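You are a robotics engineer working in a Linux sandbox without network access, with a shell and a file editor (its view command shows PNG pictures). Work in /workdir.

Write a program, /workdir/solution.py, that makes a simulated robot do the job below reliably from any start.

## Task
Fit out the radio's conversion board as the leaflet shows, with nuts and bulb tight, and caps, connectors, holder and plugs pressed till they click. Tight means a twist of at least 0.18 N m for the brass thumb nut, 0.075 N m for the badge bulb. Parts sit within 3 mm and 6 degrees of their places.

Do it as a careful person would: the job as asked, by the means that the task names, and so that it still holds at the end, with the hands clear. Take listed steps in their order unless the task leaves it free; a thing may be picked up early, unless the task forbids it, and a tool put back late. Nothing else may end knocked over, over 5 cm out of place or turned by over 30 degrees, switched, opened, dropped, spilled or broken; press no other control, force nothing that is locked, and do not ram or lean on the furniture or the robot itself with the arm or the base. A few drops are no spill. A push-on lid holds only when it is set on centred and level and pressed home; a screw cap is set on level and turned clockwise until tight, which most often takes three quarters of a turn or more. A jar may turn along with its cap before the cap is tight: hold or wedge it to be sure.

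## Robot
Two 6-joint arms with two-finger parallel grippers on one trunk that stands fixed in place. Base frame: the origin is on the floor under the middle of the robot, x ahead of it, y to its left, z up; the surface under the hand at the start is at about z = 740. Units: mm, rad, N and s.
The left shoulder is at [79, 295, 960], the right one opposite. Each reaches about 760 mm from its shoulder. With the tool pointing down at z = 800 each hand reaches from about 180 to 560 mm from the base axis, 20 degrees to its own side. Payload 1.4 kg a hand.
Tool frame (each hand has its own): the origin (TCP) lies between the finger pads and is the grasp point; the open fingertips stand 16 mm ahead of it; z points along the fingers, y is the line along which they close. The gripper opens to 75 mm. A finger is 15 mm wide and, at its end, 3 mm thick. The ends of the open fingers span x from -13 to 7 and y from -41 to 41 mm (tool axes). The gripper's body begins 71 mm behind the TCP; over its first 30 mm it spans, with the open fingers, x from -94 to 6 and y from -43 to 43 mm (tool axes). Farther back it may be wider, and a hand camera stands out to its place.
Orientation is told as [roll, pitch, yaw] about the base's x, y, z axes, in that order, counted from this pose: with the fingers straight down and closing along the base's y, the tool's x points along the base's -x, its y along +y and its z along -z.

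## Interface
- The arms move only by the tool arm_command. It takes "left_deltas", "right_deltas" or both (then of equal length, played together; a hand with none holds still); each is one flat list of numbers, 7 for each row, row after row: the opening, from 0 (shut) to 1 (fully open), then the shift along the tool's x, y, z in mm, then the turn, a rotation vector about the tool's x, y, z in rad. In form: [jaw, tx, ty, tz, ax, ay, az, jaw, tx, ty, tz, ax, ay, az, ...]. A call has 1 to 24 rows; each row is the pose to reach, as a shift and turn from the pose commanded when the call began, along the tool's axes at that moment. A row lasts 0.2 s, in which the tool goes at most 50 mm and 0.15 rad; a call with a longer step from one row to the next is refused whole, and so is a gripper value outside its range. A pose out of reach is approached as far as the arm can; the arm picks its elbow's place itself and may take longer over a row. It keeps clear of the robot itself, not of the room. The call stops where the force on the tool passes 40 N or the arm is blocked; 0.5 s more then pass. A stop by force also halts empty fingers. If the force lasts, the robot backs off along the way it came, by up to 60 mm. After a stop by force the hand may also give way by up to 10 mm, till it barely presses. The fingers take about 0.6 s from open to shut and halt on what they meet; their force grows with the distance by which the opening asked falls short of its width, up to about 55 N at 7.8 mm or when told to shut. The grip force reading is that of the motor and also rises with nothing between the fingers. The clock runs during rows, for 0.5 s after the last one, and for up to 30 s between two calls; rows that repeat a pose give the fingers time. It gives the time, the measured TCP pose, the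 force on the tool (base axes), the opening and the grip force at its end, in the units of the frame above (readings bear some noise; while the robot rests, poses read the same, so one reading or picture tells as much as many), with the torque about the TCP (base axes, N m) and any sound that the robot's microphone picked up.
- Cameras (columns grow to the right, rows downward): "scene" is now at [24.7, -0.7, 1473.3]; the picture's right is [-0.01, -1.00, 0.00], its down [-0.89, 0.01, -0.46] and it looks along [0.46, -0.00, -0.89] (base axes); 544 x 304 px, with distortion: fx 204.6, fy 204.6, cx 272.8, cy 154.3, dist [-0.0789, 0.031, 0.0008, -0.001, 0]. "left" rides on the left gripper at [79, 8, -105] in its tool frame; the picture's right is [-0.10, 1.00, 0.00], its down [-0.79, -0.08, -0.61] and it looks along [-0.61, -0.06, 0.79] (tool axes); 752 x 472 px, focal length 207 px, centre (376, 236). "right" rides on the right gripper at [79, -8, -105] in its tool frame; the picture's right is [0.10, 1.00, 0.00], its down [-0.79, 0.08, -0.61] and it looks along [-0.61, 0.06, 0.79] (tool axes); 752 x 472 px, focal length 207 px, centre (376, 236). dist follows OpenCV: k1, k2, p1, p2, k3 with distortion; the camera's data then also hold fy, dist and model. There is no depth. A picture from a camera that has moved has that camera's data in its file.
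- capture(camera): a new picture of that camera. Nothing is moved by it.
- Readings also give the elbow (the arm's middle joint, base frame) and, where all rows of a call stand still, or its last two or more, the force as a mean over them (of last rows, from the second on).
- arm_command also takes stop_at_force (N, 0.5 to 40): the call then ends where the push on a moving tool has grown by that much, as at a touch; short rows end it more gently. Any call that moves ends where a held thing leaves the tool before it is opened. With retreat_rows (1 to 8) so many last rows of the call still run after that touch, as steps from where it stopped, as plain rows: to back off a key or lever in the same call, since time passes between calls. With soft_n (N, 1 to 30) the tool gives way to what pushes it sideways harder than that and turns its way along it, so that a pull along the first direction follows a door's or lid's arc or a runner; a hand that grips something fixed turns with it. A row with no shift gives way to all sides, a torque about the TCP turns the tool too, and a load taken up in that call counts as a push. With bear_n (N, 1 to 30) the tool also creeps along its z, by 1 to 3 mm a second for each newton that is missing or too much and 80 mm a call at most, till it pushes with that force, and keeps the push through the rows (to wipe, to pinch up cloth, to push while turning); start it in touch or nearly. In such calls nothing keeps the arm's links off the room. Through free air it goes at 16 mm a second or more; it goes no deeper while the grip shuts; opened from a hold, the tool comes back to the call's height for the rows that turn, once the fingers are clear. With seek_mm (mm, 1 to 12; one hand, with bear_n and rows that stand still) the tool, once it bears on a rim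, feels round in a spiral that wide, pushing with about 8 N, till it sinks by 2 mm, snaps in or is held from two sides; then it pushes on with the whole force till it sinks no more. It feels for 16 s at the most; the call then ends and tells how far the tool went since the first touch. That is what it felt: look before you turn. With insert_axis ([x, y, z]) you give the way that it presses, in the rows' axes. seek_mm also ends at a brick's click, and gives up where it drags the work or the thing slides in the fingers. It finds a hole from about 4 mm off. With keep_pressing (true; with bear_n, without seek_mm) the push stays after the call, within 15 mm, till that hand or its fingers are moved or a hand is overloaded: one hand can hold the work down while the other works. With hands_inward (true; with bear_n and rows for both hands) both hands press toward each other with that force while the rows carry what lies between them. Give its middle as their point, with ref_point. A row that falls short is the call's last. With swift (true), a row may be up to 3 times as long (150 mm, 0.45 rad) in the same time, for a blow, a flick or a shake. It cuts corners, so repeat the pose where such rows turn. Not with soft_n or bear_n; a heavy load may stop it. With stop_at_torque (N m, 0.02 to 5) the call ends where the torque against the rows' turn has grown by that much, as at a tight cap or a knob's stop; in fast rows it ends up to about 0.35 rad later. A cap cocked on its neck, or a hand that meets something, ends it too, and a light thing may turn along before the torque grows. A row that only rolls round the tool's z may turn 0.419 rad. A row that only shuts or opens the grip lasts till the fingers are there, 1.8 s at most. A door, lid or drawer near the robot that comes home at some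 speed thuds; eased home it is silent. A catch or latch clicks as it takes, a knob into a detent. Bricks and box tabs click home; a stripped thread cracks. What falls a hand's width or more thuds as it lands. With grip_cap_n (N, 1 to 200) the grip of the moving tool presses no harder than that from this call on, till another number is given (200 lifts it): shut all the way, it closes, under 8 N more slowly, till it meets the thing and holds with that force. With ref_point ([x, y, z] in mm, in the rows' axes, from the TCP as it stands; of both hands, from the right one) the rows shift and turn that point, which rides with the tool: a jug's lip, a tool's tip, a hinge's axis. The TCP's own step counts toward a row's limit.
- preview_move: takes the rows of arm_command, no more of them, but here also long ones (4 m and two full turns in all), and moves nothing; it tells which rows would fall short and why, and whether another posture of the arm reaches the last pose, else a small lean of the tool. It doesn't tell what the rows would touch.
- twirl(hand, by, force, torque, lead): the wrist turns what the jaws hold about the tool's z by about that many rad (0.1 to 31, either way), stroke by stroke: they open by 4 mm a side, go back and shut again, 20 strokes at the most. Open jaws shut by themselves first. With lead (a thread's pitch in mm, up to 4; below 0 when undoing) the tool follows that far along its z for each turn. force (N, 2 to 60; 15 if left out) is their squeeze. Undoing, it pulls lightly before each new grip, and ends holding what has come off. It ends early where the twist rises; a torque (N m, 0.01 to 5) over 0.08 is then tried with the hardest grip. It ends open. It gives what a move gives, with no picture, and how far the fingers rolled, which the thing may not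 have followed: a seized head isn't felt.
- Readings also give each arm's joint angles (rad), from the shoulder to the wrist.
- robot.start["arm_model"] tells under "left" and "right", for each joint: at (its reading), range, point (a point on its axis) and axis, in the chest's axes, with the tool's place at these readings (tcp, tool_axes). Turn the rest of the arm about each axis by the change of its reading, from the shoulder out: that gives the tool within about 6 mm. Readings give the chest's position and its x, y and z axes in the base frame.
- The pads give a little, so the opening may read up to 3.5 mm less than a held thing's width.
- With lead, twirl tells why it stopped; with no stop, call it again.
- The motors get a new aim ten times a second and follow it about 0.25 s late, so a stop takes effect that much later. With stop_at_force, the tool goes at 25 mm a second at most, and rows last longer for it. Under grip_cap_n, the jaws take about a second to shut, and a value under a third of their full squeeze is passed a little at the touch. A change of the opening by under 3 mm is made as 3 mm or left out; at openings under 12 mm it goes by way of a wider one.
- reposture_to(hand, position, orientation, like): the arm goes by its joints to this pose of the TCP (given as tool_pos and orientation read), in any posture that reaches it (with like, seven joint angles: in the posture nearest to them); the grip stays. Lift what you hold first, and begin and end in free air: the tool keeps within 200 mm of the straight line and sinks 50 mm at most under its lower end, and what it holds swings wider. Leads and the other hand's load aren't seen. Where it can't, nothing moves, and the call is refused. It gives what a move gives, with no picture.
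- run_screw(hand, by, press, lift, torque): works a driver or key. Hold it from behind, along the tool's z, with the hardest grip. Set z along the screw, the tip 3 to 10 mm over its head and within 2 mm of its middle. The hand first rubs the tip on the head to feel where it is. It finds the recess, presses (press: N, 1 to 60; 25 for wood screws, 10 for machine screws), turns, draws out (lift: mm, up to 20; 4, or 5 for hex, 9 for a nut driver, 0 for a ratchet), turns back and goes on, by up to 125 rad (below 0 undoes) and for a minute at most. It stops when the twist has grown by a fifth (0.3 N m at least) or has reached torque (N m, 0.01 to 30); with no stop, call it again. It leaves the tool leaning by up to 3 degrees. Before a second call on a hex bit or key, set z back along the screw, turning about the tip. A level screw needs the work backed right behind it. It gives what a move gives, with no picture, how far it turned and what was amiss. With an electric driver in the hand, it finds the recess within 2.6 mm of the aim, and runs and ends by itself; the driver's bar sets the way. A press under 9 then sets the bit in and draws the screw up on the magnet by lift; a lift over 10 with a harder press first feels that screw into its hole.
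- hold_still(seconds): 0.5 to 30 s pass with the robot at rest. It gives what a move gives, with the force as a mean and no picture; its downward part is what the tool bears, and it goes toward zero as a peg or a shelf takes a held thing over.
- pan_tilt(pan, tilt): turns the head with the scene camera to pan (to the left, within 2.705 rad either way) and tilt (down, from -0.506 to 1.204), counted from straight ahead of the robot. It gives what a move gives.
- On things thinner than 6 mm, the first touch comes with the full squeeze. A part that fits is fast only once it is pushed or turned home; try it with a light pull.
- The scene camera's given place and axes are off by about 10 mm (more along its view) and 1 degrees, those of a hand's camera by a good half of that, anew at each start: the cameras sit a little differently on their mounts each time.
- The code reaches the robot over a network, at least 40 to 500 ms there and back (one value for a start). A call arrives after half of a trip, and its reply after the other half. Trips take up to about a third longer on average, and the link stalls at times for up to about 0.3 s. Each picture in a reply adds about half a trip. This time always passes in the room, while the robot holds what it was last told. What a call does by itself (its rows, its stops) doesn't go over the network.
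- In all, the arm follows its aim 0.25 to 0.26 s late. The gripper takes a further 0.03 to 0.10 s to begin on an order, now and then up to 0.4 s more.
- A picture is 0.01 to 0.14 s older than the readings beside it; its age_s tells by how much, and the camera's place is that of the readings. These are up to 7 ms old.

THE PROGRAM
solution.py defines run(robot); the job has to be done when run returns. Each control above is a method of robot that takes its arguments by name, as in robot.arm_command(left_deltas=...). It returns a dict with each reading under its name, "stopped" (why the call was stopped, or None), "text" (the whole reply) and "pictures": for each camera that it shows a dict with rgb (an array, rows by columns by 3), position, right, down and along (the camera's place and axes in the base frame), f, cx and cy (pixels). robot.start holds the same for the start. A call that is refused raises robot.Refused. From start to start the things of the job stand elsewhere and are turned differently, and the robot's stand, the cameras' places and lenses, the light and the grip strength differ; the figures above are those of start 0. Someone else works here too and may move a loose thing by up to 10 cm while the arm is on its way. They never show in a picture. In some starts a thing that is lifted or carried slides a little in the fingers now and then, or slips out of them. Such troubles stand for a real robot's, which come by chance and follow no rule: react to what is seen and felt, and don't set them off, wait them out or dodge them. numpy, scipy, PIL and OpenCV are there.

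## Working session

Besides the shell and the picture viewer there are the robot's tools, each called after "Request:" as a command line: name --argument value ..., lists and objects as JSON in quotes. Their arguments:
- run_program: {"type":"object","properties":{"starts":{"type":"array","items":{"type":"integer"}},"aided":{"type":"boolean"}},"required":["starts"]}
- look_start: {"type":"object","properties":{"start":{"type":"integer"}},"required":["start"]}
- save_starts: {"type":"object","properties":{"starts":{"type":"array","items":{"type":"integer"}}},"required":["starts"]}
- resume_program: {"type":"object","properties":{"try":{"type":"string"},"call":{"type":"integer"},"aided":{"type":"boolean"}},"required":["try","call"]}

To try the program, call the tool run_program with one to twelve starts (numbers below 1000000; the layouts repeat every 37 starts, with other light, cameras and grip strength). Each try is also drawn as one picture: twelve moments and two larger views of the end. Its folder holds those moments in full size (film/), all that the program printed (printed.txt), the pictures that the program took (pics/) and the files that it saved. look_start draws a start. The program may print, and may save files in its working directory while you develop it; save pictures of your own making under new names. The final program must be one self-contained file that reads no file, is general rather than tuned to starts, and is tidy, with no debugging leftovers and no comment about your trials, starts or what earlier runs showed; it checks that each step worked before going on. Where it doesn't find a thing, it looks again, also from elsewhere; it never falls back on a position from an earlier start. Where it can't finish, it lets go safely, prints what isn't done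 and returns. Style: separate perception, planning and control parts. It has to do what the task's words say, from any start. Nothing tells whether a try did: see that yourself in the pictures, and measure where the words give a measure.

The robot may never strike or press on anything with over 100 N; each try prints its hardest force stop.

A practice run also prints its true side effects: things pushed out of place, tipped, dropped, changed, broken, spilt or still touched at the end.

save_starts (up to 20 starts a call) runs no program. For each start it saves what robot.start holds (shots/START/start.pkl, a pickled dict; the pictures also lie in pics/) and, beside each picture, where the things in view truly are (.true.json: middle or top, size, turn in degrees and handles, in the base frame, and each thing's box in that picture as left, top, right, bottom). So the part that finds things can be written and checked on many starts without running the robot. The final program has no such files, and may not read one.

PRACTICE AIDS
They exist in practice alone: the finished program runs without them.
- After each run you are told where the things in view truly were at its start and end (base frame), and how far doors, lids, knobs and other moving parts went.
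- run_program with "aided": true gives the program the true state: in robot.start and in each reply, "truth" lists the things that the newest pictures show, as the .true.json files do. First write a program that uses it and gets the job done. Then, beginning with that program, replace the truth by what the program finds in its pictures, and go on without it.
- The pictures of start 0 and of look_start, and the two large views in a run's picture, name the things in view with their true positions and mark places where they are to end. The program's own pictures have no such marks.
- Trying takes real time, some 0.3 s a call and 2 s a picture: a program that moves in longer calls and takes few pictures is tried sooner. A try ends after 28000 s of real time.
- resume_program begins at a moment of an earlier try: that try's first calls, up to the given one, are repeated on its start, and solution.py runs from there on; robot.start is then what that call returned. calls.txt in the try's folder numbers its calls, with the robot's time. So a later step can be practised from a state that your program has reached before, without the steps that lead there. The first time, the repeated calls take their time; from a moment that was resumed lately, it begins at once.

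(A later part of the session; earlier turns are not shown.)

Request:
run_program --starts '[32,33,34,35,36,249,223,225,235,237,251,253]'

```text
start 32: the program ran to its end; ended at 1945 s after 1100 calls; force stops 0; side effects: none; picture: runs/048_start32/film.png
truly, at the start (base frame, mm): conversion board middle [513.0, 101.0, 778.0], turned -95.0 degrees; red amplifier module middle [636.0, -374.0, 751.0], turned -153.0 degrees; white spacer middle [368.0, 233.0, 747.0], turned 44.0 degrees; white spacer middle [460.0, -331.0, 747.0], turned -36.0 degrees; white spacer middle [368.0, -193.0, 747.0], turned 147.0 degrees; white spacer middle [712.0, -228.0, 747.0], turned -79.0 degrees; black power supply middle [557.0, 319.0, 756.0], turned -170.0 degrees; wooden clamp bar middle [408.0, 404.0, 746.0], turned -98.0 degrees; black post cap middle [563.0, -118.0, 746.0], turned 130.0 degrees; black post cap middle [350.0, 192.0, 746.0], turned -61.0 degrees; black post cap middle [381.0, -87.0, 746.0], turned 119.0 degrees; black post cap middle [529.0, -200.0, 746.0], turned -167.0 degrees; green terminal block middle [343.0, -151.0, 746.0], turned 3.0 degrees; green terminal block middle [447.0, -213.0, 746.0], turned -160.0 degrees; brass thumb nut middle [415.0, 464.0, 747.0], turned 84.0 degrees; brass thumb nut middle [666.0, 398.0, 747.0], turned -65.0 degrees
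truly, at the end (base frame, mm): conversion board middle [514.0, 101.0, 778.0], turned -95.0 degrees; red amplifier module middle [475.0, 166.0, 780.0], turned -94.0 degrees; white spacer middle [502.0, 115.0, 762.0], turned 172.0 degrees; black power supply middle [571.0, 158.0, 771.0], turned -96.0 degrees; wooden clamp bar middle [571.0, 154.0, 793.0], turned -95.0 degrees; black post cap middle [503.0, 115.0, 778.0], turned -94.0 degrees; black post cap middle [511.0, 213.0, 778.0], turned -119.0 degrees; brass thumb nut middle [604.0, 152.0, 806.0], turned 49.0 degrees; brass thumb nut middle [536.0, 157.0, 806.0], turned 22.0 degrees; green lever connector middle [453.0, 6.0, 762.0], turned 86.0 degrees; green lever connector middle [458.0, 62.0, 762.0], turned -95.0 degrees; badge lamp holder middle [556.0, 11.0, 779.0], turned -163.0 degrees; badge bulb middle [557.0, 11.0, 810.0], turned -124.0 degrees; brown test lead middle [375.0, -508.0, 743.0]; brown test plug middle [358.0, -594.0, 746.0], turned 0.0 degrees; brown test plug middle [392.0, -594.0, 746.0], turned 0.0 degrees
The board is fitted out.

start 33: the program ran to its end; ended at 1770 s after 1281 calls; force stops 4, the hardest at 66 N; side effects: none; picture: runs/048_start33/film.png
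truly, at the start (base frame, mm): conversion board middle [479.0, 34.0, 778.0], turned -90.0 degrees; red amplifier module middle [621.0, -279.0, 751.0], turned 180.0 degrees; white spacer middle [274.0, -42.0, 747.0], turned -49.0 degrees; white spacer middle [328.0, -220.0, 747.0], turned -6.0 degrees; white spacer middle [469.0, -349.0, 747.0], turned -30.0 degrees; white spacer middle [613.0, -110.0, 747.0], turned -12.0 degrees; black power supply middle [330.0, 390.0, 761.0], turned 90.0 degrees; wooden clamp bar middle [482.0, 269.0, 746.0], turned 2.0 degrees; black post cap middle [315.0, 140.0, 746.0], turned 100.0 degrees; black post cap middle [619.0, -184.0, 746.0], turned -83.0 degrees; black post cap middle [414.0, -152.0, 746.0], turned -108.0 degrees; black post cap middle [386.0, -192.0, 746.0], turned -69.0 degrees; green terminal block middle [401.0, 205.0, 746.0], turned -32.0 degrees; green terminal block middle [489.0, -408.0, 746.0], turned 63.0 degrees; brass thumb nut middle [316.0, 57.0, 747.0], turned -129.0 degrees; brass thumb nut middle [527.0, 325.0, 747.0], turned -93.0 degrees
truly, at the end (base frame, mm): conversion board middle [473.0, 37.0, 778.0], turned -87.0 degrees; red amplifier module middle [427.0, 96.0, 780.0], turned -87.0 degrees; white spacer middle [461.0, 49.0, 762.0], turned -75.0 degrees; black power supply middle [300.0, 313.0, 758.0], turned -147.0 degrees; wooden clamp bar middle [448.0, 440.0, 746.0], turned -89.0 degrees; black post cap middle [461.0, 49.0, 778.0], turned 70.0 degrees; black post cap middle [393.0, 144.0, 778.0], turned -164.0 degrees; black post cap middle [456.0, 147.0, 778.0], turned 79.0 degrees; black post cap middle [397.0, 47.0, 778.0], turned -100.0 degrees; green terminal block middle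 [401.0, 77.0, 782.0], turned -86.0 degrees; green terminal block middle [399.0, 113.0, 782.0], turned 94.0 degrees; brass thumb nut middle [316.0, 57.0, 747.0], turned -129.0 degrees; brass thumb nut middle [308.0, 131.0, 747.0], turned 179.0 degrees; green lever connector middle [288.0, 247.0, 747.0], turned -165.0 degrees; green lever connector middle [336.0, 276.0, 747.0], turned 95.0 degrees; badge lamp holder middle [290.0, 371.0, 753.0], turned 109.0 degrees
Stopped: the power supply does not go in.
Not done: power supply, clamp bar, thumb nut, thumb nut, plug, lever connector, lever connector, lamp holder, bulb.

start 34: the program ran to its end; ended at 1865 s after 1101 calls; force stops 0; side effects: none; picture: runs/048_start34/film.png
truly, at the start (base frame, mm): conversion board middle [475.0, 80.0, 778.0], turned -90.0 degrees; red amplifier module middle [593.0, -271.0, 751.0], turned -119.0 degrees; white spacer middle [509.0, -127.0, 747.0], turned -114.0 degrees; white spacer middle [422.0, -118.0, 747.0], turned -92.0 degrees; white spacer middle [300.0, -175.0, 747.0], turned -177.0 degrees; white spacer middle [427.0, -148.0, 747.0], turned 29.0 degrees; black power supply middle [561.0, 305.0, 756.0], turned -75.0 degrees; wooden clamp bar middle [313.0, 315.0, 746.0], turned -116.0 degrees; black post cap middle [295.0, 173.0, 746.0], turned 5.0 degrees; black post cap middle [350.0, -160.0, 746.0], turned -126.0 degrees; black post cap middle [622.0, 26.0, 746.0], turned -34.0 degrees; black post cap middle [644.0, -162.0, 746.0], turned 86.0 degrees; green terminal block middle [327.0, -103.0, 746.0], turned -92.0 degrees; green terminal block middle [314.0, 121.0, 746.0], turned -133.0 degrees; brass thumb nut middle [489.0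, 482.0, 747.0], turned -100.0 degrees; brass thumb nut middle [484.0, 259.0, 747.0], turned 78.0 degrees
truly, at the end (base frame, mm): conversion board middle [467.0, 92.0, 778.0], turned -86.0 degrees; red amplifier module middle [418.0, 151.0, 780.0], turned -86.0 degrees; white spacer middle [453.0, 105.0, 762.0], turned 147.0 degrees; white spacer middle [390.0, 100.0, 762.0], turned -124.0 degrees; white spacer middle [383.0, 198.0, 762.0], turned 15.0 degrees; black power supply middle [514.0, 158.0, 771.0], turned -87.0 degrees; wooden clamp bar middle [514.0, 153.0, 793.0], turned -85.0 degrees; black post cap middle [447.0, 202.0, 778.0], turned 47.0 degrees; black post cap middle [454.0, 104.0, 778.0], turned -130.0 degrees; black post cap middle [383.0, 198.0, 778.0], turned -43.0 degrees; black post cap middle [390.0, 100.0, 778.0], turned -55.0 degrees; green terminal block middle [393.0, 131.0, 782.0], turned 93.0 degrees; green terminal block middle [390.0, 167.0, 782.0], turned 95.0 degrees; brass thumb nut middle [481.0, 151.0, 806.0], turned 145.0 degrees; brass thumb nut middle [549.0, 156.0, 806.0], turned 18.0 degrees; green lever connector middle [421.0, -11.0, 762.0], turned 93.0 degrees
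The board is fitted out.

start 35: the program ran to its end; ended at 1942 s after 1057 calls; force stops 0; side effects: none; picture: runs/048_start35/film.png
truly, at the start (base frame, mm): conversion board middle [544.0, 94.0, 778.0], turned -90.0 degrees; red amplifier module middle [534.0, -146.0, 751.0], turned -72.0 degrees; white spacer middle [405.0, 114.0, 747.0], turned 125.0 degrees; white spacer middle [411.0, -136.0, 747.0], turned 82.0 degrees; black power supply middle [610.0, 339.0, 756.0], turned -99.0 degrees; wooden clamp bar middle [420.0, 446.0, 746.0], turned -131.0 degrees; black post cap middle [533.0, -305.0, 746.0], turned -34.0 degrees; black post cap middle [443.0, -222.0, 746.0], turned 58.0 degrees; black post cap middle [636.0, -347.0, 746.0], turned -17.0 degrees; black post cap middle [433.0, -63.0, 746.0], turned 55.0 degrees; green terminal block middle [335.0, -111.0, 746.0], turned 56.0 degrees; green terminal block middle [722.0, -242.0, 746.0], turned 113.0 degrees; brass thumb nut middle [390.0, 224.0, 747.0], turned -166.0 degrees; brass thumb nut middle [456.0, 372.0, 747.0], turned 112.0 degrees; green lever connector middle [408.0, 174.0, 747.0], turned -81.0 degrees; green lever connector middle [355.0, 295.0, 747.0], turned 169.0 degrees
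truly, at the end (base frame, mm): conversion board middle [542.0, 94.0, 778.0], turned -90.0 degrees; red amplifier module middle [499.0, 156.0, 780.0], turned -90.0 degrees; black power supply middle [594.0, 156.0, 771.0], turned -91.0 degrees; wooden clamp bar middle [595.0, 152.0, 793.0], turned -90.0 degrees; green terminal block middle [472.0, 174.0, 782.0], turned 88.0 degrees; green terminal block middle [472.0, 138.0, 782.0], turned 91.0 degrees; brass thumb nut middle [629.0, 152.0, 806.0], turned -122.0 degrees; brass thumb nut middle [561.0, 152.0, 806.0], turned -12.0 degrees; green lever connector middle [490.0, 50.0, 762.0], turned -90.0 degrees; green lever connector middle [490.0, -6.0, 762.0], turned 89.0 degrees; badge lamp holder middle [592.0, 8.0, 779.0], turned -127.0 degrees; badge bulb middle [593.0, 8.0, 810.0], turned 146.0 degrees; brown test lead middle [375.0, -508.0, 743.0]; brown test plug middle [358.0, -594.0, 746.0], turned 0.0 degrees; brown test plug middle [392.0, -594.0, 746.0], turned 0.0 degrees; green test lead middle [444.0, -508.0, 743.0]
The board is fitted out.

start 36: the program ran to its end; ended at 2121 s after 1293 calls; force stops 0; side effects: none; picture: runs/048_start36/film.png
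truly, at the start (base frame, mm): conversion board middle [595.0, 157.0, 778.0], turned -86.0 degrees; red amplifier module middle [686.0, -201.0, 751.0], turned 131.0 degrees; white spacer middle [380.0, -45.0, 747.0], turned 147.0 degrees; white spacer middle [547.0, -212.0, 747.0], turned 58.0 degrees; white spacer middle [480.0, -10.0, 747.0], turned 94.0 degrees; black power supply middle [733.0, 379.0, 756.0], turned -170.0 degrees; wooden clamp bar middle [628.0, 336.0, 746.0], turned -95.0 degrees; black post cap middle [487.0, -123.0, 746.0], turned -7.0 degrees; black post cap middle [561.0, -132.0, 746.0], turned 29.0 degrees; black post cap middle [550.0, -291.0, 746.0], turned -48.0 degrees; black post cap middle [438.0, -234.0, 746.0], turned -70.0 degrees; green terminal block middle [449.0, 160.0, 746.0], turned -17.0 degrees; green terminal block middle [573.0, -56.0, 746.0], turned -111.0 degrees; brass thumb nut middle [440.0, 251.0, 747.0], turned 111.0 degrees; brass thumb nut middle [461.0, 475.0, 747.0], turned 154.0 degrees; green lever connector middle [467.0, 329.0, 747.0], turned -152.0 degrees
truly, at the end (base frame, mm): conversion board middle [596.0, 157.0, 778.0], turned -86.0 degrees; red amplifier module middle [548.0, 215.0, 780.0], turned -86.0 degrees; white spacer middle [583.0, 169.0, 762.0], turned 135.0 degrees; black power supply middle [644.0, 223.0, 771.0], turned -86.0 degrees; wooden clamp bar middle [644.0, 219.0, 793.0], turned -86.0 degrees; black post cap middle [584.0, 169.0, 778.0], turned -57.0 degrees; green terminal block middle [520.0, 231.0, 782.0], turned -85.0 degrees; green terminal block middle [522.0, 196.0, 782.0], turned 94.0 degrees; brass thumb nut middle [678.0, 220.0, 806.0], turned 86.0 degrees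; brass thumb nut middle [611.0, 216.0, 806.0], turned 32.0 degrees; green lever connector middle [547.0, 109.0, 762.0], turned -85.0 degrees; green lever connector middle [551.0, 54.0, 762.0], turned 94.0 degrees; badge lamp holder middle [652.0, 74.0, 779.0], turned -27.0 degrees; badge bulb middle [652.0, 74.0, 810.0], turned -40.0 degrees; supply plug middle [545.0, 257.0, 794.0], turned -167.0 degrees; brown test plug middle [408.0, -544.0, 746.0], turned 0.0 degrees
The board is fitted out.

start 249: the program ran to its end; ended at 1983 s after 1118 calls; force stops 0; side effects: none; picture: runs/048_start249/film.png
truly, at the start (base frame, mm): conversion board middle [389.0, 95.0, 778.0], turned -88.0 degrees; red amplifier module middle [415.0, -171.0, 751.0], turned -139.0 degrees; white spacer middle [478.0, -263.0, 747.0], turned 109.0 degrees; white spacer middle [526.0, -160.0, 747.0], turned 75.0 degrees; white spacer middle [307.0, -350.0, 747.0], turned 95.0 degrees; white spacer middle [188.0, -114.0, 747.0], turned 130.0 degrees; black power supply middle [468.0, 323.0, 756.0], turned -90.0 degrees; wooden clamp bar middle [402.0, 316.0, 746.0], turned -21.0 degrees; black post cap middle [196.0, 162.0, 746.0], turned -93.0 degrees; black post cap middle [255.0, -90.0, 746.0], turned 178.0 degrees; black post cap middle [235.0, -148.0, 746.0], turned -17.0 degrees; green terminal block middle [274.0, -212.0, 746.0], turned 68.0 degrees; green terminal block middle [217.0, -205.0, 746.0], turned -103.0 degrees; brass thumb nut middle [245.0, 306.0, 747.0], turned 52.0 degrees; brass thumb nut middle [212.0, 210.0, 747.0], turned 148.0 degrees; green lever connector middle [199.0, 356.0, 747.0], turned -163.0 degrees
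truly, at the end (base frame, mm): conversion board middle [390.0, 97.0, 778.0], turned -89.0 degrees; red amplifier module middle [346.0, 159.0, 780.0], turned -89.0 degrees; white spacer middle [378.0, 110.0, 762.0], turned 19.0 degrees; white spacer middle [314.0, 108.0, 762.0], turned -16.0 degrees; black power supply middle [441.0, 159.0, 771.0], turned -89.0 degrees; wooden clamp bar middle [442.0, 155.0, 793.0], turned -89.0 degrees; black post cap middle [378.0, 110.0, 778.0], turned 63.0 degrees; black post cap middle [376.0, 208.0, 778.0], turned 123.0 degrees; black post cap middle [312.0, 207.0, 778.0], turned -133.0 degrees; black post cap middle [314.0, 109.0, 778.0], turned 120.0 degrees; green terminal block middle [318.0, 176.0, 782.0], turned -88.0 degrees; green terminal block middle [319.0, 140.0, 782.0], turned 92.0 degrees; brass thumb nut middle [407.0, 155.0, 806.0], turned -100.0 degrees; brass thumb nut middle [475.0, 156.0, 806.0], turned -45.0 degrees; green lever connector middle [340.0, -4.0, 762.0], turned 91.0 degrees; green lever connector middle [339.0, 52.0, 762.0], turned -89.0 degrees
The board is fitted out.

start 223: the program ran to its end; ended at 2344 s after 1397 calls; force stops 0; side effects: none; picture: runs/048_start223/film.png
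truly, at the start (base frame, mm): conversion board middle [569.0, 34.0, 778.0], turned -89.0 degrees; red amplifier module middle [636.0, -179.0, 751.0], turned -80.0 degrees; white spacer middle [394.0, -225.0, 747.0], turned -48.0 degrees; white spacer middle [646.0, -331.0, 747.0], turned -163.0 degrees; white spacer middle [448.0, -179.0, 747.0], turned -62.0 degrees; white spacer middle [485.0, -363.0, 747.0], turned 74.0 degrees; black power supply middle [568.0, 251.0, 756.0], turned 132.0 degrees; wooden clamp bar middle [441.0, 408.0, 746.0], turned -151.0 degrees; black post cap middle [514.0, -170.0, 746.0], turned -27.0 degrees; black post cap middle [523.0, -237.0, 746.0], turned 89.0 degrees; black post cap middle [524.0, -291.0, 746.0], turned 164.0 degrees; green terminal block middle [605.0, -368.0, 746.0], turned -16.0 degrees; green terminal block middle [467.0, -241.0, 746.0], turned 80.0 degrees; brass thumb nut middle [722.0, 373.0, 747.0], turned -151.0 degrees; brass thumb nut middle [392.0, 202.0, 747.0], turned 50.0 degrees; green lever connector middle [434.0, 113.0, 747.0], turned -170.0 degrees
truly, at the end (base frame, mm): conversion board middle [573.0, 30.0, 778.0], turned -88.0 degrees; red amplifier module middle [527.0, 91.0, 780.0], turned -88.0 degrees; black power supply middle [624.0, 95.0, 771.0], turned -89.0 degrees; wooden clamp bar middle [623.0, 90.0, 793.0], turned -89.0 degrees; green terminal block middle [501.0, 72.0, 782.0], turned -86.0 degrees; green terminal block middle [500.0, 108.0, 782.0], turned 93.0 degrees; brass thumb nut middle [589.0, 89.0, 806.0], turned 105.0 degrees; brass thumb nut middle [657.0, 91.0, 806.0], turned 100.0 degrees; green lever connector middle [522.0, -15.0, 762.0], turned -88.0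 degrees; green lever connector middle [524.0, -71.0, 762.0], turned 92.0 degrees; badge lamp holder middle [626.0, -54.0, 779.0], turned 121.0 degrees; badge bulb middle [626.0, -54.0, 810.0], turned 120.0 degrees; supply plug middle [526.0, 133.0, 794.0], turned -154.0 degrees; brown test lead middle [425.0, -558.0, 743.0]; brown test plug middle [408.0, -644.0, 746.0], turned 0.0 degrees; brown test plug middle [442.0, -644.0, 746.0], turned 0.0 degrees
The board is fitted out.

start 225: the program ran to its end; ended at 1751 s after 1061 calls; force stops 0; side effects: none; picture: runs/048_start225/film.png
truly, at the start (base frame, mm): conversion board middle [518.0, 48.0, 778.0], turned 92.0 degrees; red amplifier module middle [583.0, -270.0, 751.0], turned -9.0 degrees; white spacer middle [384.0, -166.0, 747.0], turned -32.0 degrees; white spacer middle [463.0, -233.0, 747.0], turned 148.0 degrees; white spacer middle [406.0, -256.0, 747.0], turned -85.0 degrees; black power supply middle [628.0, 289.0, 756.0], turned -77.0 degrees; wooden clamp bar middle [383.0, 228.0, 746.0], turned 83.0 degrees; black post cap middle [661.0, 28.0, 746.0], turned 121.0 degrees; black post cap middle [497.0, -405.0, 746.0], turned -150.0 degrees; black post cap middle [529.0, -125.0, 746.0], turned -36.0 degrees; black post cap middle [397.0, -316.0, 746.0], turned -102.0 degrees; green terminal block middle [380.0, -214.0, 746.0], turned 154.0 degrees; green terminal block middle [358.0, -286.0, 746.0], turned -57.0 degrees; brass thumb nut middle [487.0, 247.0, 747.0], turned -102.0 degrees; brass thumb nut middle [383.0, 114.0, 747.0], turned 71.0 degrees; green lever connector middle [372.0, 305.0, 747.0], turned -141.0 degrees
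truly, at the end (base frame, mm): conversion board middle [517.0, 48.0, 778.0], turned 91.0 degrees; red amplifier module middle [562.0, -13.0, 780.0], turned 92.0 degrees; white spacer middle [529.0, 35.0, 762.0], turned 15.0 degrees; white spacer middle [596.0, -60.0, 762.0], turned 164.0 degrees; white spacer middle [532.0, -63.0, 762.0], turned -128.0 degrees; black power supply middle [466.0, -15.0, 771.0], turned 91.0 degrees; wooden clamp bar middle [467.0, -11.0, 793.0], turned 91.0 degrees; black post cap middle [529.0, 35.0, 778.0], turned -61.0 degrees; black post cap middle [531.0, -63.0, 778.0], turned -86.0 degrees; black post cap middle [595.0, -61.0, 778.0], turned -106.0 degrees; green terminal block middle [589.0, -30.0, 782.0], turned 92.0 degrees; green terminal block middle [588.0, 6.0, 782.0], turned 92.0 degrees; brass thumb nut middle [500.0, -10.0, 806.0], turned -60.0 degrees; brass thumb nut middle [432.0, -12.0, 806.0], turned 56.0 degrees; green lever connector middle [566.0, 149.0, 762.0], turned -88.0 degrees; green lever connector middle [567.0, 93.0, 762.0], turned 92.0 degrees
The board is fitted out.

start 235: the program ran to its end; ended at 1888 s after 1026 calls; force stops 0; side effects: none; picture: runs/048_start235/film.png
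truly, at the start (base frame, mm): conversion board middle [498.0, -21.0, 778.0], turned -91.0 degrees; red amplifier module middle [618.0, -337.0, 751.0], turned 38.0 degrees; white spacer middle [412.0, -323.0, 747.0], turned 127.0 degrees; white spacer middle [485.0, -188.0, 747.0], turned 56.0 degrees; white spacer middle [393.0, -357.0, 747.0], turned 22.0 degrees; white spacer middle [352.0, -254.0, 747.0], turned -163.0 degrees; black power supply middle [547.0, 252.0, 756.0], turned 45.0 degrees; wooden clamp bar middle [372.0, 311.0, 746.0], turned 150.0 degrees; black post cap middle [407.0, -180.0, 746.0], turned -62.0 degrees; black post cap middle [535.0, -214.0, 746.0], turned 177.0 degrees; black post cap middle [319.0, -235.0, 746.0], turned -138.0 degrees; black post cap middle [347.0, -193.0, 746.0], turned 143.0 degrees; green terminal block middle [394.0, -244.0, 746.0], turned -81.0 degrees; green terminal block middle [456.0, -296.0, 746.0], turned -154.0 degrees; brass thumb nut middle [438.0, 255.0, 747.0], turned 76.0 degrees; brass thumb nut middle [278.0, 108.0, 747.0], turned -29.0 degrees
truly, at the end (base frame, mm): conversion board middle [498.0, -21.0, 778.0], turned -91.0 degrees; red amplifier module middle [455.0, 42.0, 780.0], turned -91.0 degrees; white spacer middle [424.0, 92.0, 762.0], turned -67.0 degrees; black power supply middle [552.0, 40.0, 771.0], turned -91.0 degrees; wooden clamp bar middle [552.0, 37.0, 793.0], turned 89.0 degrees; black post cap middle [488.0, 90.0, 778.0], turned -110.0 degrees; black post cap middle [424.0, 91.0, 778.0], turned -103.0 degrees; green terminal block middle [428.0, 60.0, 782.0], turned -90.0 degrees; green terminal block middle [428.0, 24.0, 782.0], turned -91.0 degrees; brass thumb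 nut middle [517.0, 37.0, 806.0], turned 176.0 degrees; brass thumb nut middle [585.0, 35.0, 806.0], turned 63.0 degrees; green lever connector middle [444.0, -120.0, 762.0], turned -91.0 degrees; green lever connector middle [446.0, -64.0, 762.0], turned 89.0 degrees; badge lamp holder middle [547.0, -108.0, 779.0], turned 86.0 degrees; badge bulb middle [547.0, -107.0, 810.0], turned 103.0 degrees; supply plug middle [456.0, 84.0, 794.0], turned -22.0 degrees
The board is fitted out.

start 237: the program ran to its end; ended at 1938 s after 1275 calls; force stops 0; side effects: none; picture: runs/048_start237/film.png
truly, at the start (base frame, mm): conversion board middle [569.0, -34.0, 778.0], turned -87.0 degrees; red amplifier module middle [633.0, -288.0, 751.0], turned 167.0 degrees; white spacer middle [414.0, -167.0, 747.0], turned 11.0 degrees; white spacer middle [665.0, -375.0, 747.0], turned -22.0 degrees; white spacer middle [420.0, -286.0, 747.0], turned 165.0 degrees; black power supply middle [651.0, 215.0, 756.0], turned -97.0 degrees; wooden clamp bar middle [400.0, 0.0, 746.0], turned -104.0 degrees; black post cap middle [509.0, -217.0, 746.0], turned 49.0 degrees; black post cap middle [625.0, -205.0, 746.0], turned 4.0 degrees; black post cap middle [559.0, -415.0, 746.0], turned -58.0 degrees; green terminal block middle [394.0, -344.0, 746.0], turned -138.0 degrees; green terminal block middle [517.0, -427.0, 746.0], turned 130.0 degrees; brass thumb nut middle [399.0, 168.0, 747.0], turned 90.0 degrees; brass thumb nut middle [427.0, 104.0, 747.0], turned -41.0 degrees; green lever connector middle [515.0, 263.0, 747.0], turned 76.0 degrees; green lever connector middle [467.0, 378.0, 747.0], turned -53.0 degrees
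truly, at the end (base frame, mm): conversion board middle [570.0, -35.0, 778.0], turned -88.0 degrees; red amplifier module middle [523.0, 26.0, 780.0], turned -87.0 degrees; white spacer middle [493.0, -25.0, 762.0], turned 41.0 degrees; white spacer middle [489.0, 73.0, 762.0], turned -163.0 degrees; black power supply middle [619.0, 29.0, 771.0], turned -88.0 degrees; wooden clamp bar middle [619.0, 26.0, 793.0], turned -88.0 degrees; black post cap middle [557.0, -22.0, 778.0], turned 13.0 degrees; black post cap middle [489.0, 73.0, 778.0], turned 65.0 degrees; black post cap middle [493.0, -25.0, 778.0], turned 124.0 degrees; green terminal block middle [495.0, 43.0, 782.0], turned 92.0 degrees; green terminal block middle [497.0, 7.0, 782.0], turned -88.0 degrees; brass thumb nut middle [586.0, 24.0, 806.0], turned 6.0 degrees; brass thumb nut middle [653.0, 27.0, 806.0], turned -38.0 degrees; green lever connector middle [520.0, -81.0, 762.0], turned -88.0 degrees; green lever connector middle [522.0, -137.0, 762.0], turned -88.0 degrees; badge lamp holder middle [624.0, -118.0, 779.0], turned -134.0 degrees
The board is fitted out.

start 251: the program ran to its end; ended at 3113 s after 1655 calls; force stops 0; side effects: none; picture: runs/048_start251/film.png
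truly, at the start (base frame, mm): conversion board middle [555.0, -5.0, 778.0], turned -90.0 degrees; red amplifier module middle [660.0, -460.0, 751.0], turned 171.0 degrees; white spacer middle [459.0, -179.0, 747.0], turned -84.0 degrees; white spacer middle [413.0, -281.0, 747.0], turned -75.0 degrees; white spacer middle [499.0, -248.0, 747.0], turned -51.0 degrees; white spacer middle [619.0, -221.0, 747.0], turned -137.0 degrees; black power supply middle [658.0, 263.0, 756.0], turned -80.0 degrees; wooden clamp bar middle [582.0, 215.0, 746.0], turned 6.0 degrees; black post cap middle [394.0, 168.0, 746.0], turned 74.0 degrees; black post cap middle [558.0, -173.0, 746.0], turned 108.0 degrees; black post cap middle [413.0, -242.0, 746.0], turned -142.0 degrees; black post cap middle [620.0, -256.0, 746.0], turned 33.0 degrees; green terminal block middle [437.0, -346.0, 746.0], turned -139.0 degrees; green terminal block middle [415.0, 63.0, 746.0], turned 133.0 degrees; brass thumb nut middle [517.0, 171.0, 747.0], turned -161.0 degrees; brass thumb nut middle [758.0, 263.0, 747.0], turned -99.0 degrees
truly, at the end (base frame, mm): conversion board middle [557.0, -6.0, 778.0], turned -90.0 degrees; red amplifier module middle [512.0, 57.0, 780.0], turned -90.0 degrees; white spacer middle [481.0, 7.0, 762.0], turned 166.0 degrees; white spacer middle [481.0, 105.0, 762.0], turned -134.0 degrees; white spacer middle [545.0, 7.0, 762.0], turned -107.0 degrees; black power supply middle [609.0, 57.0, 771.0], turned -91.0 degrees; wooden clamp bar middle [608.0, 53.0, 793.0], turned -90.0 degrees; black post cap middle [545.0, 7.0, 778.0], turned 180.0 degrees; black post cap middle [481.0, 7.0, 778.0], turned 171.0 degrees; black post cap middle [481.0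, 105.0, 778.0], turned 162.0 degrees; green terminal block middle [485.0, 39.0, 782.0], turned -89.0 degrees; green terminal block middle [485.0, 75.0, 782.0], turned -89.0 degrees; brass thumb nut middle [575.0, 52.0, 806.0], turned -113.0 degrees; brass thumb nut middle [643.0, 52.0, 806.0], turned -121.0 degrees; green lever connector middle [504.0, -50.0, 762.0], turned 91.0 degrees; green lever connector middle [504.0, -106.0, 762.0], turned -91.0 degrees
The board is fitted out.

start 253: the program ran to its end; ended at 1952 s after 1199 calls; force stops 0; side effects: none; picture: runs/048_start253/film.png
truly, at the start (base frame, mm): conversion board middle [536.0, 28.0, 778.0], turned -95.0 degrees; red amplifier module middle [587.0, -184.0, 751.0], turned 157.0 degrees; white spacer middle [389.0, -270.0, 747.0], turned 26.0 degrees; white spacer middle [668.0, 9.0, 747.0], turned 174.0 degrees; white spacer middle [633.0, -361.0, 747.0], turned -102.0 degrees; white spacer middle [500.0, -237.0, 747.0], turned 180.0 degrees; black power supply middle [619.0, 295.0, 756.0], turned -76.0 degrees; wooden clamp bar middle [399.0, 230.0, 746.0], turned 145.0 degrees; black post cap middle [301.0, 9.0, 746.0], turned 64.0 degrees; black post cap middle [477.0, -135.0, 746.0], turned 99.0 degrees; black post cap middle [597.0, -305.0, 746.0], turned -169.0 degrees; green terminal block middle [377.0, -150.0, 746.0], turned 80.0 degrees; green terminal block middle [323.0, 93.0, 746.0], turned -67.0 degrees; brass thumb nut middle [477.0, 412.0, 747.0], turned -176.0 degrees; brass thumb nut middle [330.0, 208.0, 747.0], turned -24.0 degrees; green lever connector middle [388.0, 57.0, 747.0], turned -140.0 degrees
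truly, at the end (base frame, mm): conversion board middle [537.0, 29.0, 778.0], turned -95.0 degrees; red amplifier module middle [499.0, 94.0, 780.0], turned -95.0 degrees; white spacer middle [471.0, 146.0, 762.0], turned 33.0 degrees; white spacer middle [463.0, 48.0, 762.0], turned -50.0 degrees; black power supply middle [595.0, 86.0, 771.0], turned -96.0 degrees; wooden clamp bar middle [595.0, 82.0, 793.0], turned 84.0 degrees; black post cap middle [463.0, 48.0, 778.0], turned 104.0 degrees; black post cap middle [535.0, 140.0, 778.0], turned -143.0 degrees; black post cap middle [526.0, 43.0, 778.0], turned -140.0 degrees; green terminal block middle [470.0, 78.0, 782.0], turned 85.0 degrees; green terminal block middle [473.0, 114.0, 782.0], turned -96.0 degrees; brass thumb nut middle [560.0, 85.0, 806.0], turned -151.0 degrees; brass thumb nut middle [628.0, 79.0, 806.0], turned 31.0 degrees; green lever connector middle [482.0, -10.0, 762.0], turned -95.0 degrees; green lever connector middle [476.0, -66.0, 762.0], turned -95.0 degrees; badge lamp holder middle [579.0, -61.0, 779.0], turned -97.0 degrees
The board is fitted out.
```

View /workdir/runs/048_start33/film.png

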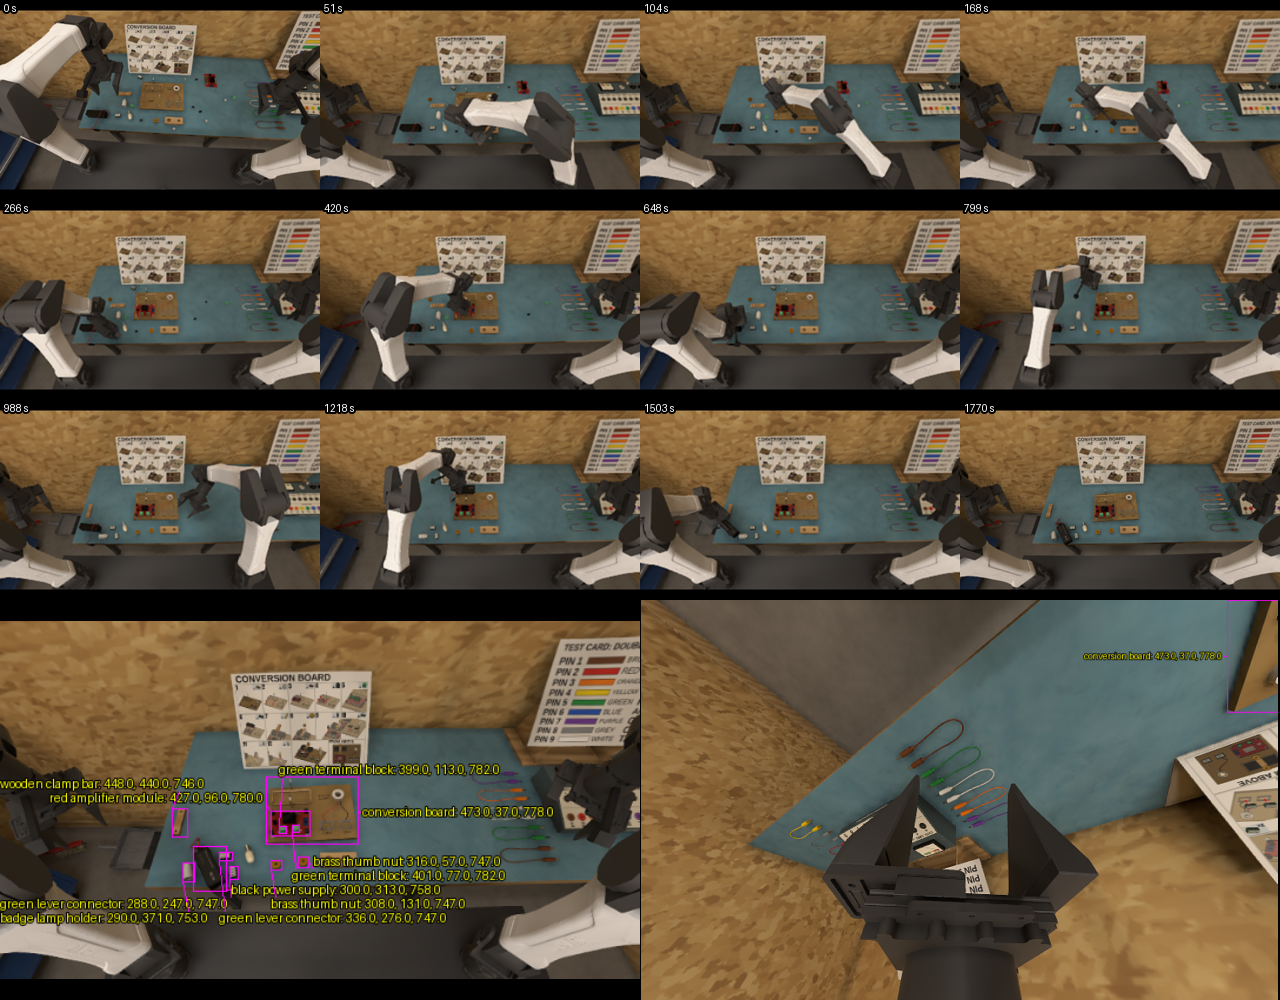

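```bash
cd /workdir; ls runs/048_start33/ runs/048_start33/film; ls runs/048_start33/pics | wc -l; ls runs/048_start33/pics | tail -5; tail -5 runs/048_start33/calls.txt | cut -c1-300; grep -n -i "stop" runs/048_start33/calls.txt | cut -c1-200 | head; grep -n "SUPPLY = " -A14 src/b_models.py
```

```text
runs/048_start33/:
calls.txt
film
film.png
pics
printed.txt
solution.py

runs/048_start33/film:
00_0s.png
01_51s.png
02_104s.png
03_168s.png
04_266s.png
05_420s.png
06_648s.png
07_799s.png
08_988s.png
09_1218s.png
10_1503s.png
11_1770s.png
800
984_left.png
990_left.json
990_left.png
996_left.json
996_left.png
1277 1763.8 s arm_command
1278 1765.3 s arm_command
1279 1766.7 s arm_command
1280 1767.5 s arm_command
1281 1770.1 s arm_command
303:SUPPLY = Kind("power supply", [
304-    Prism(slab((0, 0), (110, 42.3), 1.5, 30.5) + slab((0, 0), (107, 39.3), 0, 32), BLACK),
305-    block((-60, 0), (10, 7.5), 13, 20.5, BLACK),
306-    *[block(xy, size, 32, 32.1, PRINT, sharp=False) for xy, size in (((32, -1), (24, 7.5)), ((-18, 10), (57, 4)))]],
307-    (BLACK,), grips=tuple(Grip("y", 43, (x, 0, 21), 3) for x in (0, -17, 17, -28, 28)), squeeze=55, entry=5.6,
308-    approach=58, lean=20 * DEG, cord_free=((90, 66),))
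309-BAR = Kind("clamp bar", [
310-    block((0, 0), (22, 90), 0, 12, WOOD),
311-    *[hole((0, y), 3.65, z, (60, 50, 35)) for y in (-34, 34) for z in (0, 12)]],
312-    (WOOD,), rests=(UPRIGHT, ON_SIDE), turns=2, grips=(Grip("x", 22, (0, 0, 6.5), 9.5),), entry=28,
313-    cord_free=((22, 88), (42, 28)))
314-NUT = Kind("thumb nut", [
315-    *lathe([(0, 7.7), (7, 7.7), (7, 13), (15, 13)], BRASS, shade=0.55, glint=GLINTING_BRASS),
316-    *[hole((0, 0), 3.1, z, (30, 25, 10)) for z in (0, 15)]],
317-    (BRASS, GLINTING_BRASS), count=2, rests=(UPRIGHT, UPSIDE_DOWN, ON_SIDE, ON_NECK_AND_RIM), turns=0,
--
351:AFTER_SUPPLY = (BAR, NUT, LEVER, HOLDER, BULB)
352-LOOSE_KINDS = (AMP, SUPPLY, STAND, BAR, LEVER, BULB, HOLDER, NUT, TERMINAL, PLUG, SPACER, CAP)
353-
354-
```

Request:
look_start --start 33

```text
clock: 0.0
left_tool_pos: [314.6, 237.8, 1022.0]
left_orientation: [-0.007, -0.002, -0.008]
left_force: [-0.3, -0.1, 0.7]
left_moment: [-0.03, -0.01, 0.01]
left_finger_gap: 75.0
left_grip_force: 0.1
left_joint angles: [0.202, 0.134, 0.0, 1.513, 1.491, 1.566, 0.195]
left_elbow: [114.0, 288.9, 1221.9]
right_tool_pos: [286.4, -421.1, 968.1]
right_orientation: [-0.007, 0.002, -0.005]
right_force: [-0.5, -0.1, -0.1]
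right_moment: [0.0, -0.02, 0.01]
right_finger_gap: 75.0
right_grip_force: 0.0
right_joint angles: [-0.417, 0.093, 0.0, 1.777, 1.272, 1.578, -0.412]
right_elbow: [101.1, -318.1, 1223.2]
chest position: [0.0, -0.1, 960.0]
chest axes: [[1.0, 0.0, 0.0], [0.0, 1.0, 0.0], [0.0, 0.0, 1.0]]
head pan, tilt: [0.07, 1.059]
pictures: runs/049_start33/pics/000_scene.png, runs/049_start33/pics/000_right.png, runs/049_start33/pics/000_left.png
```

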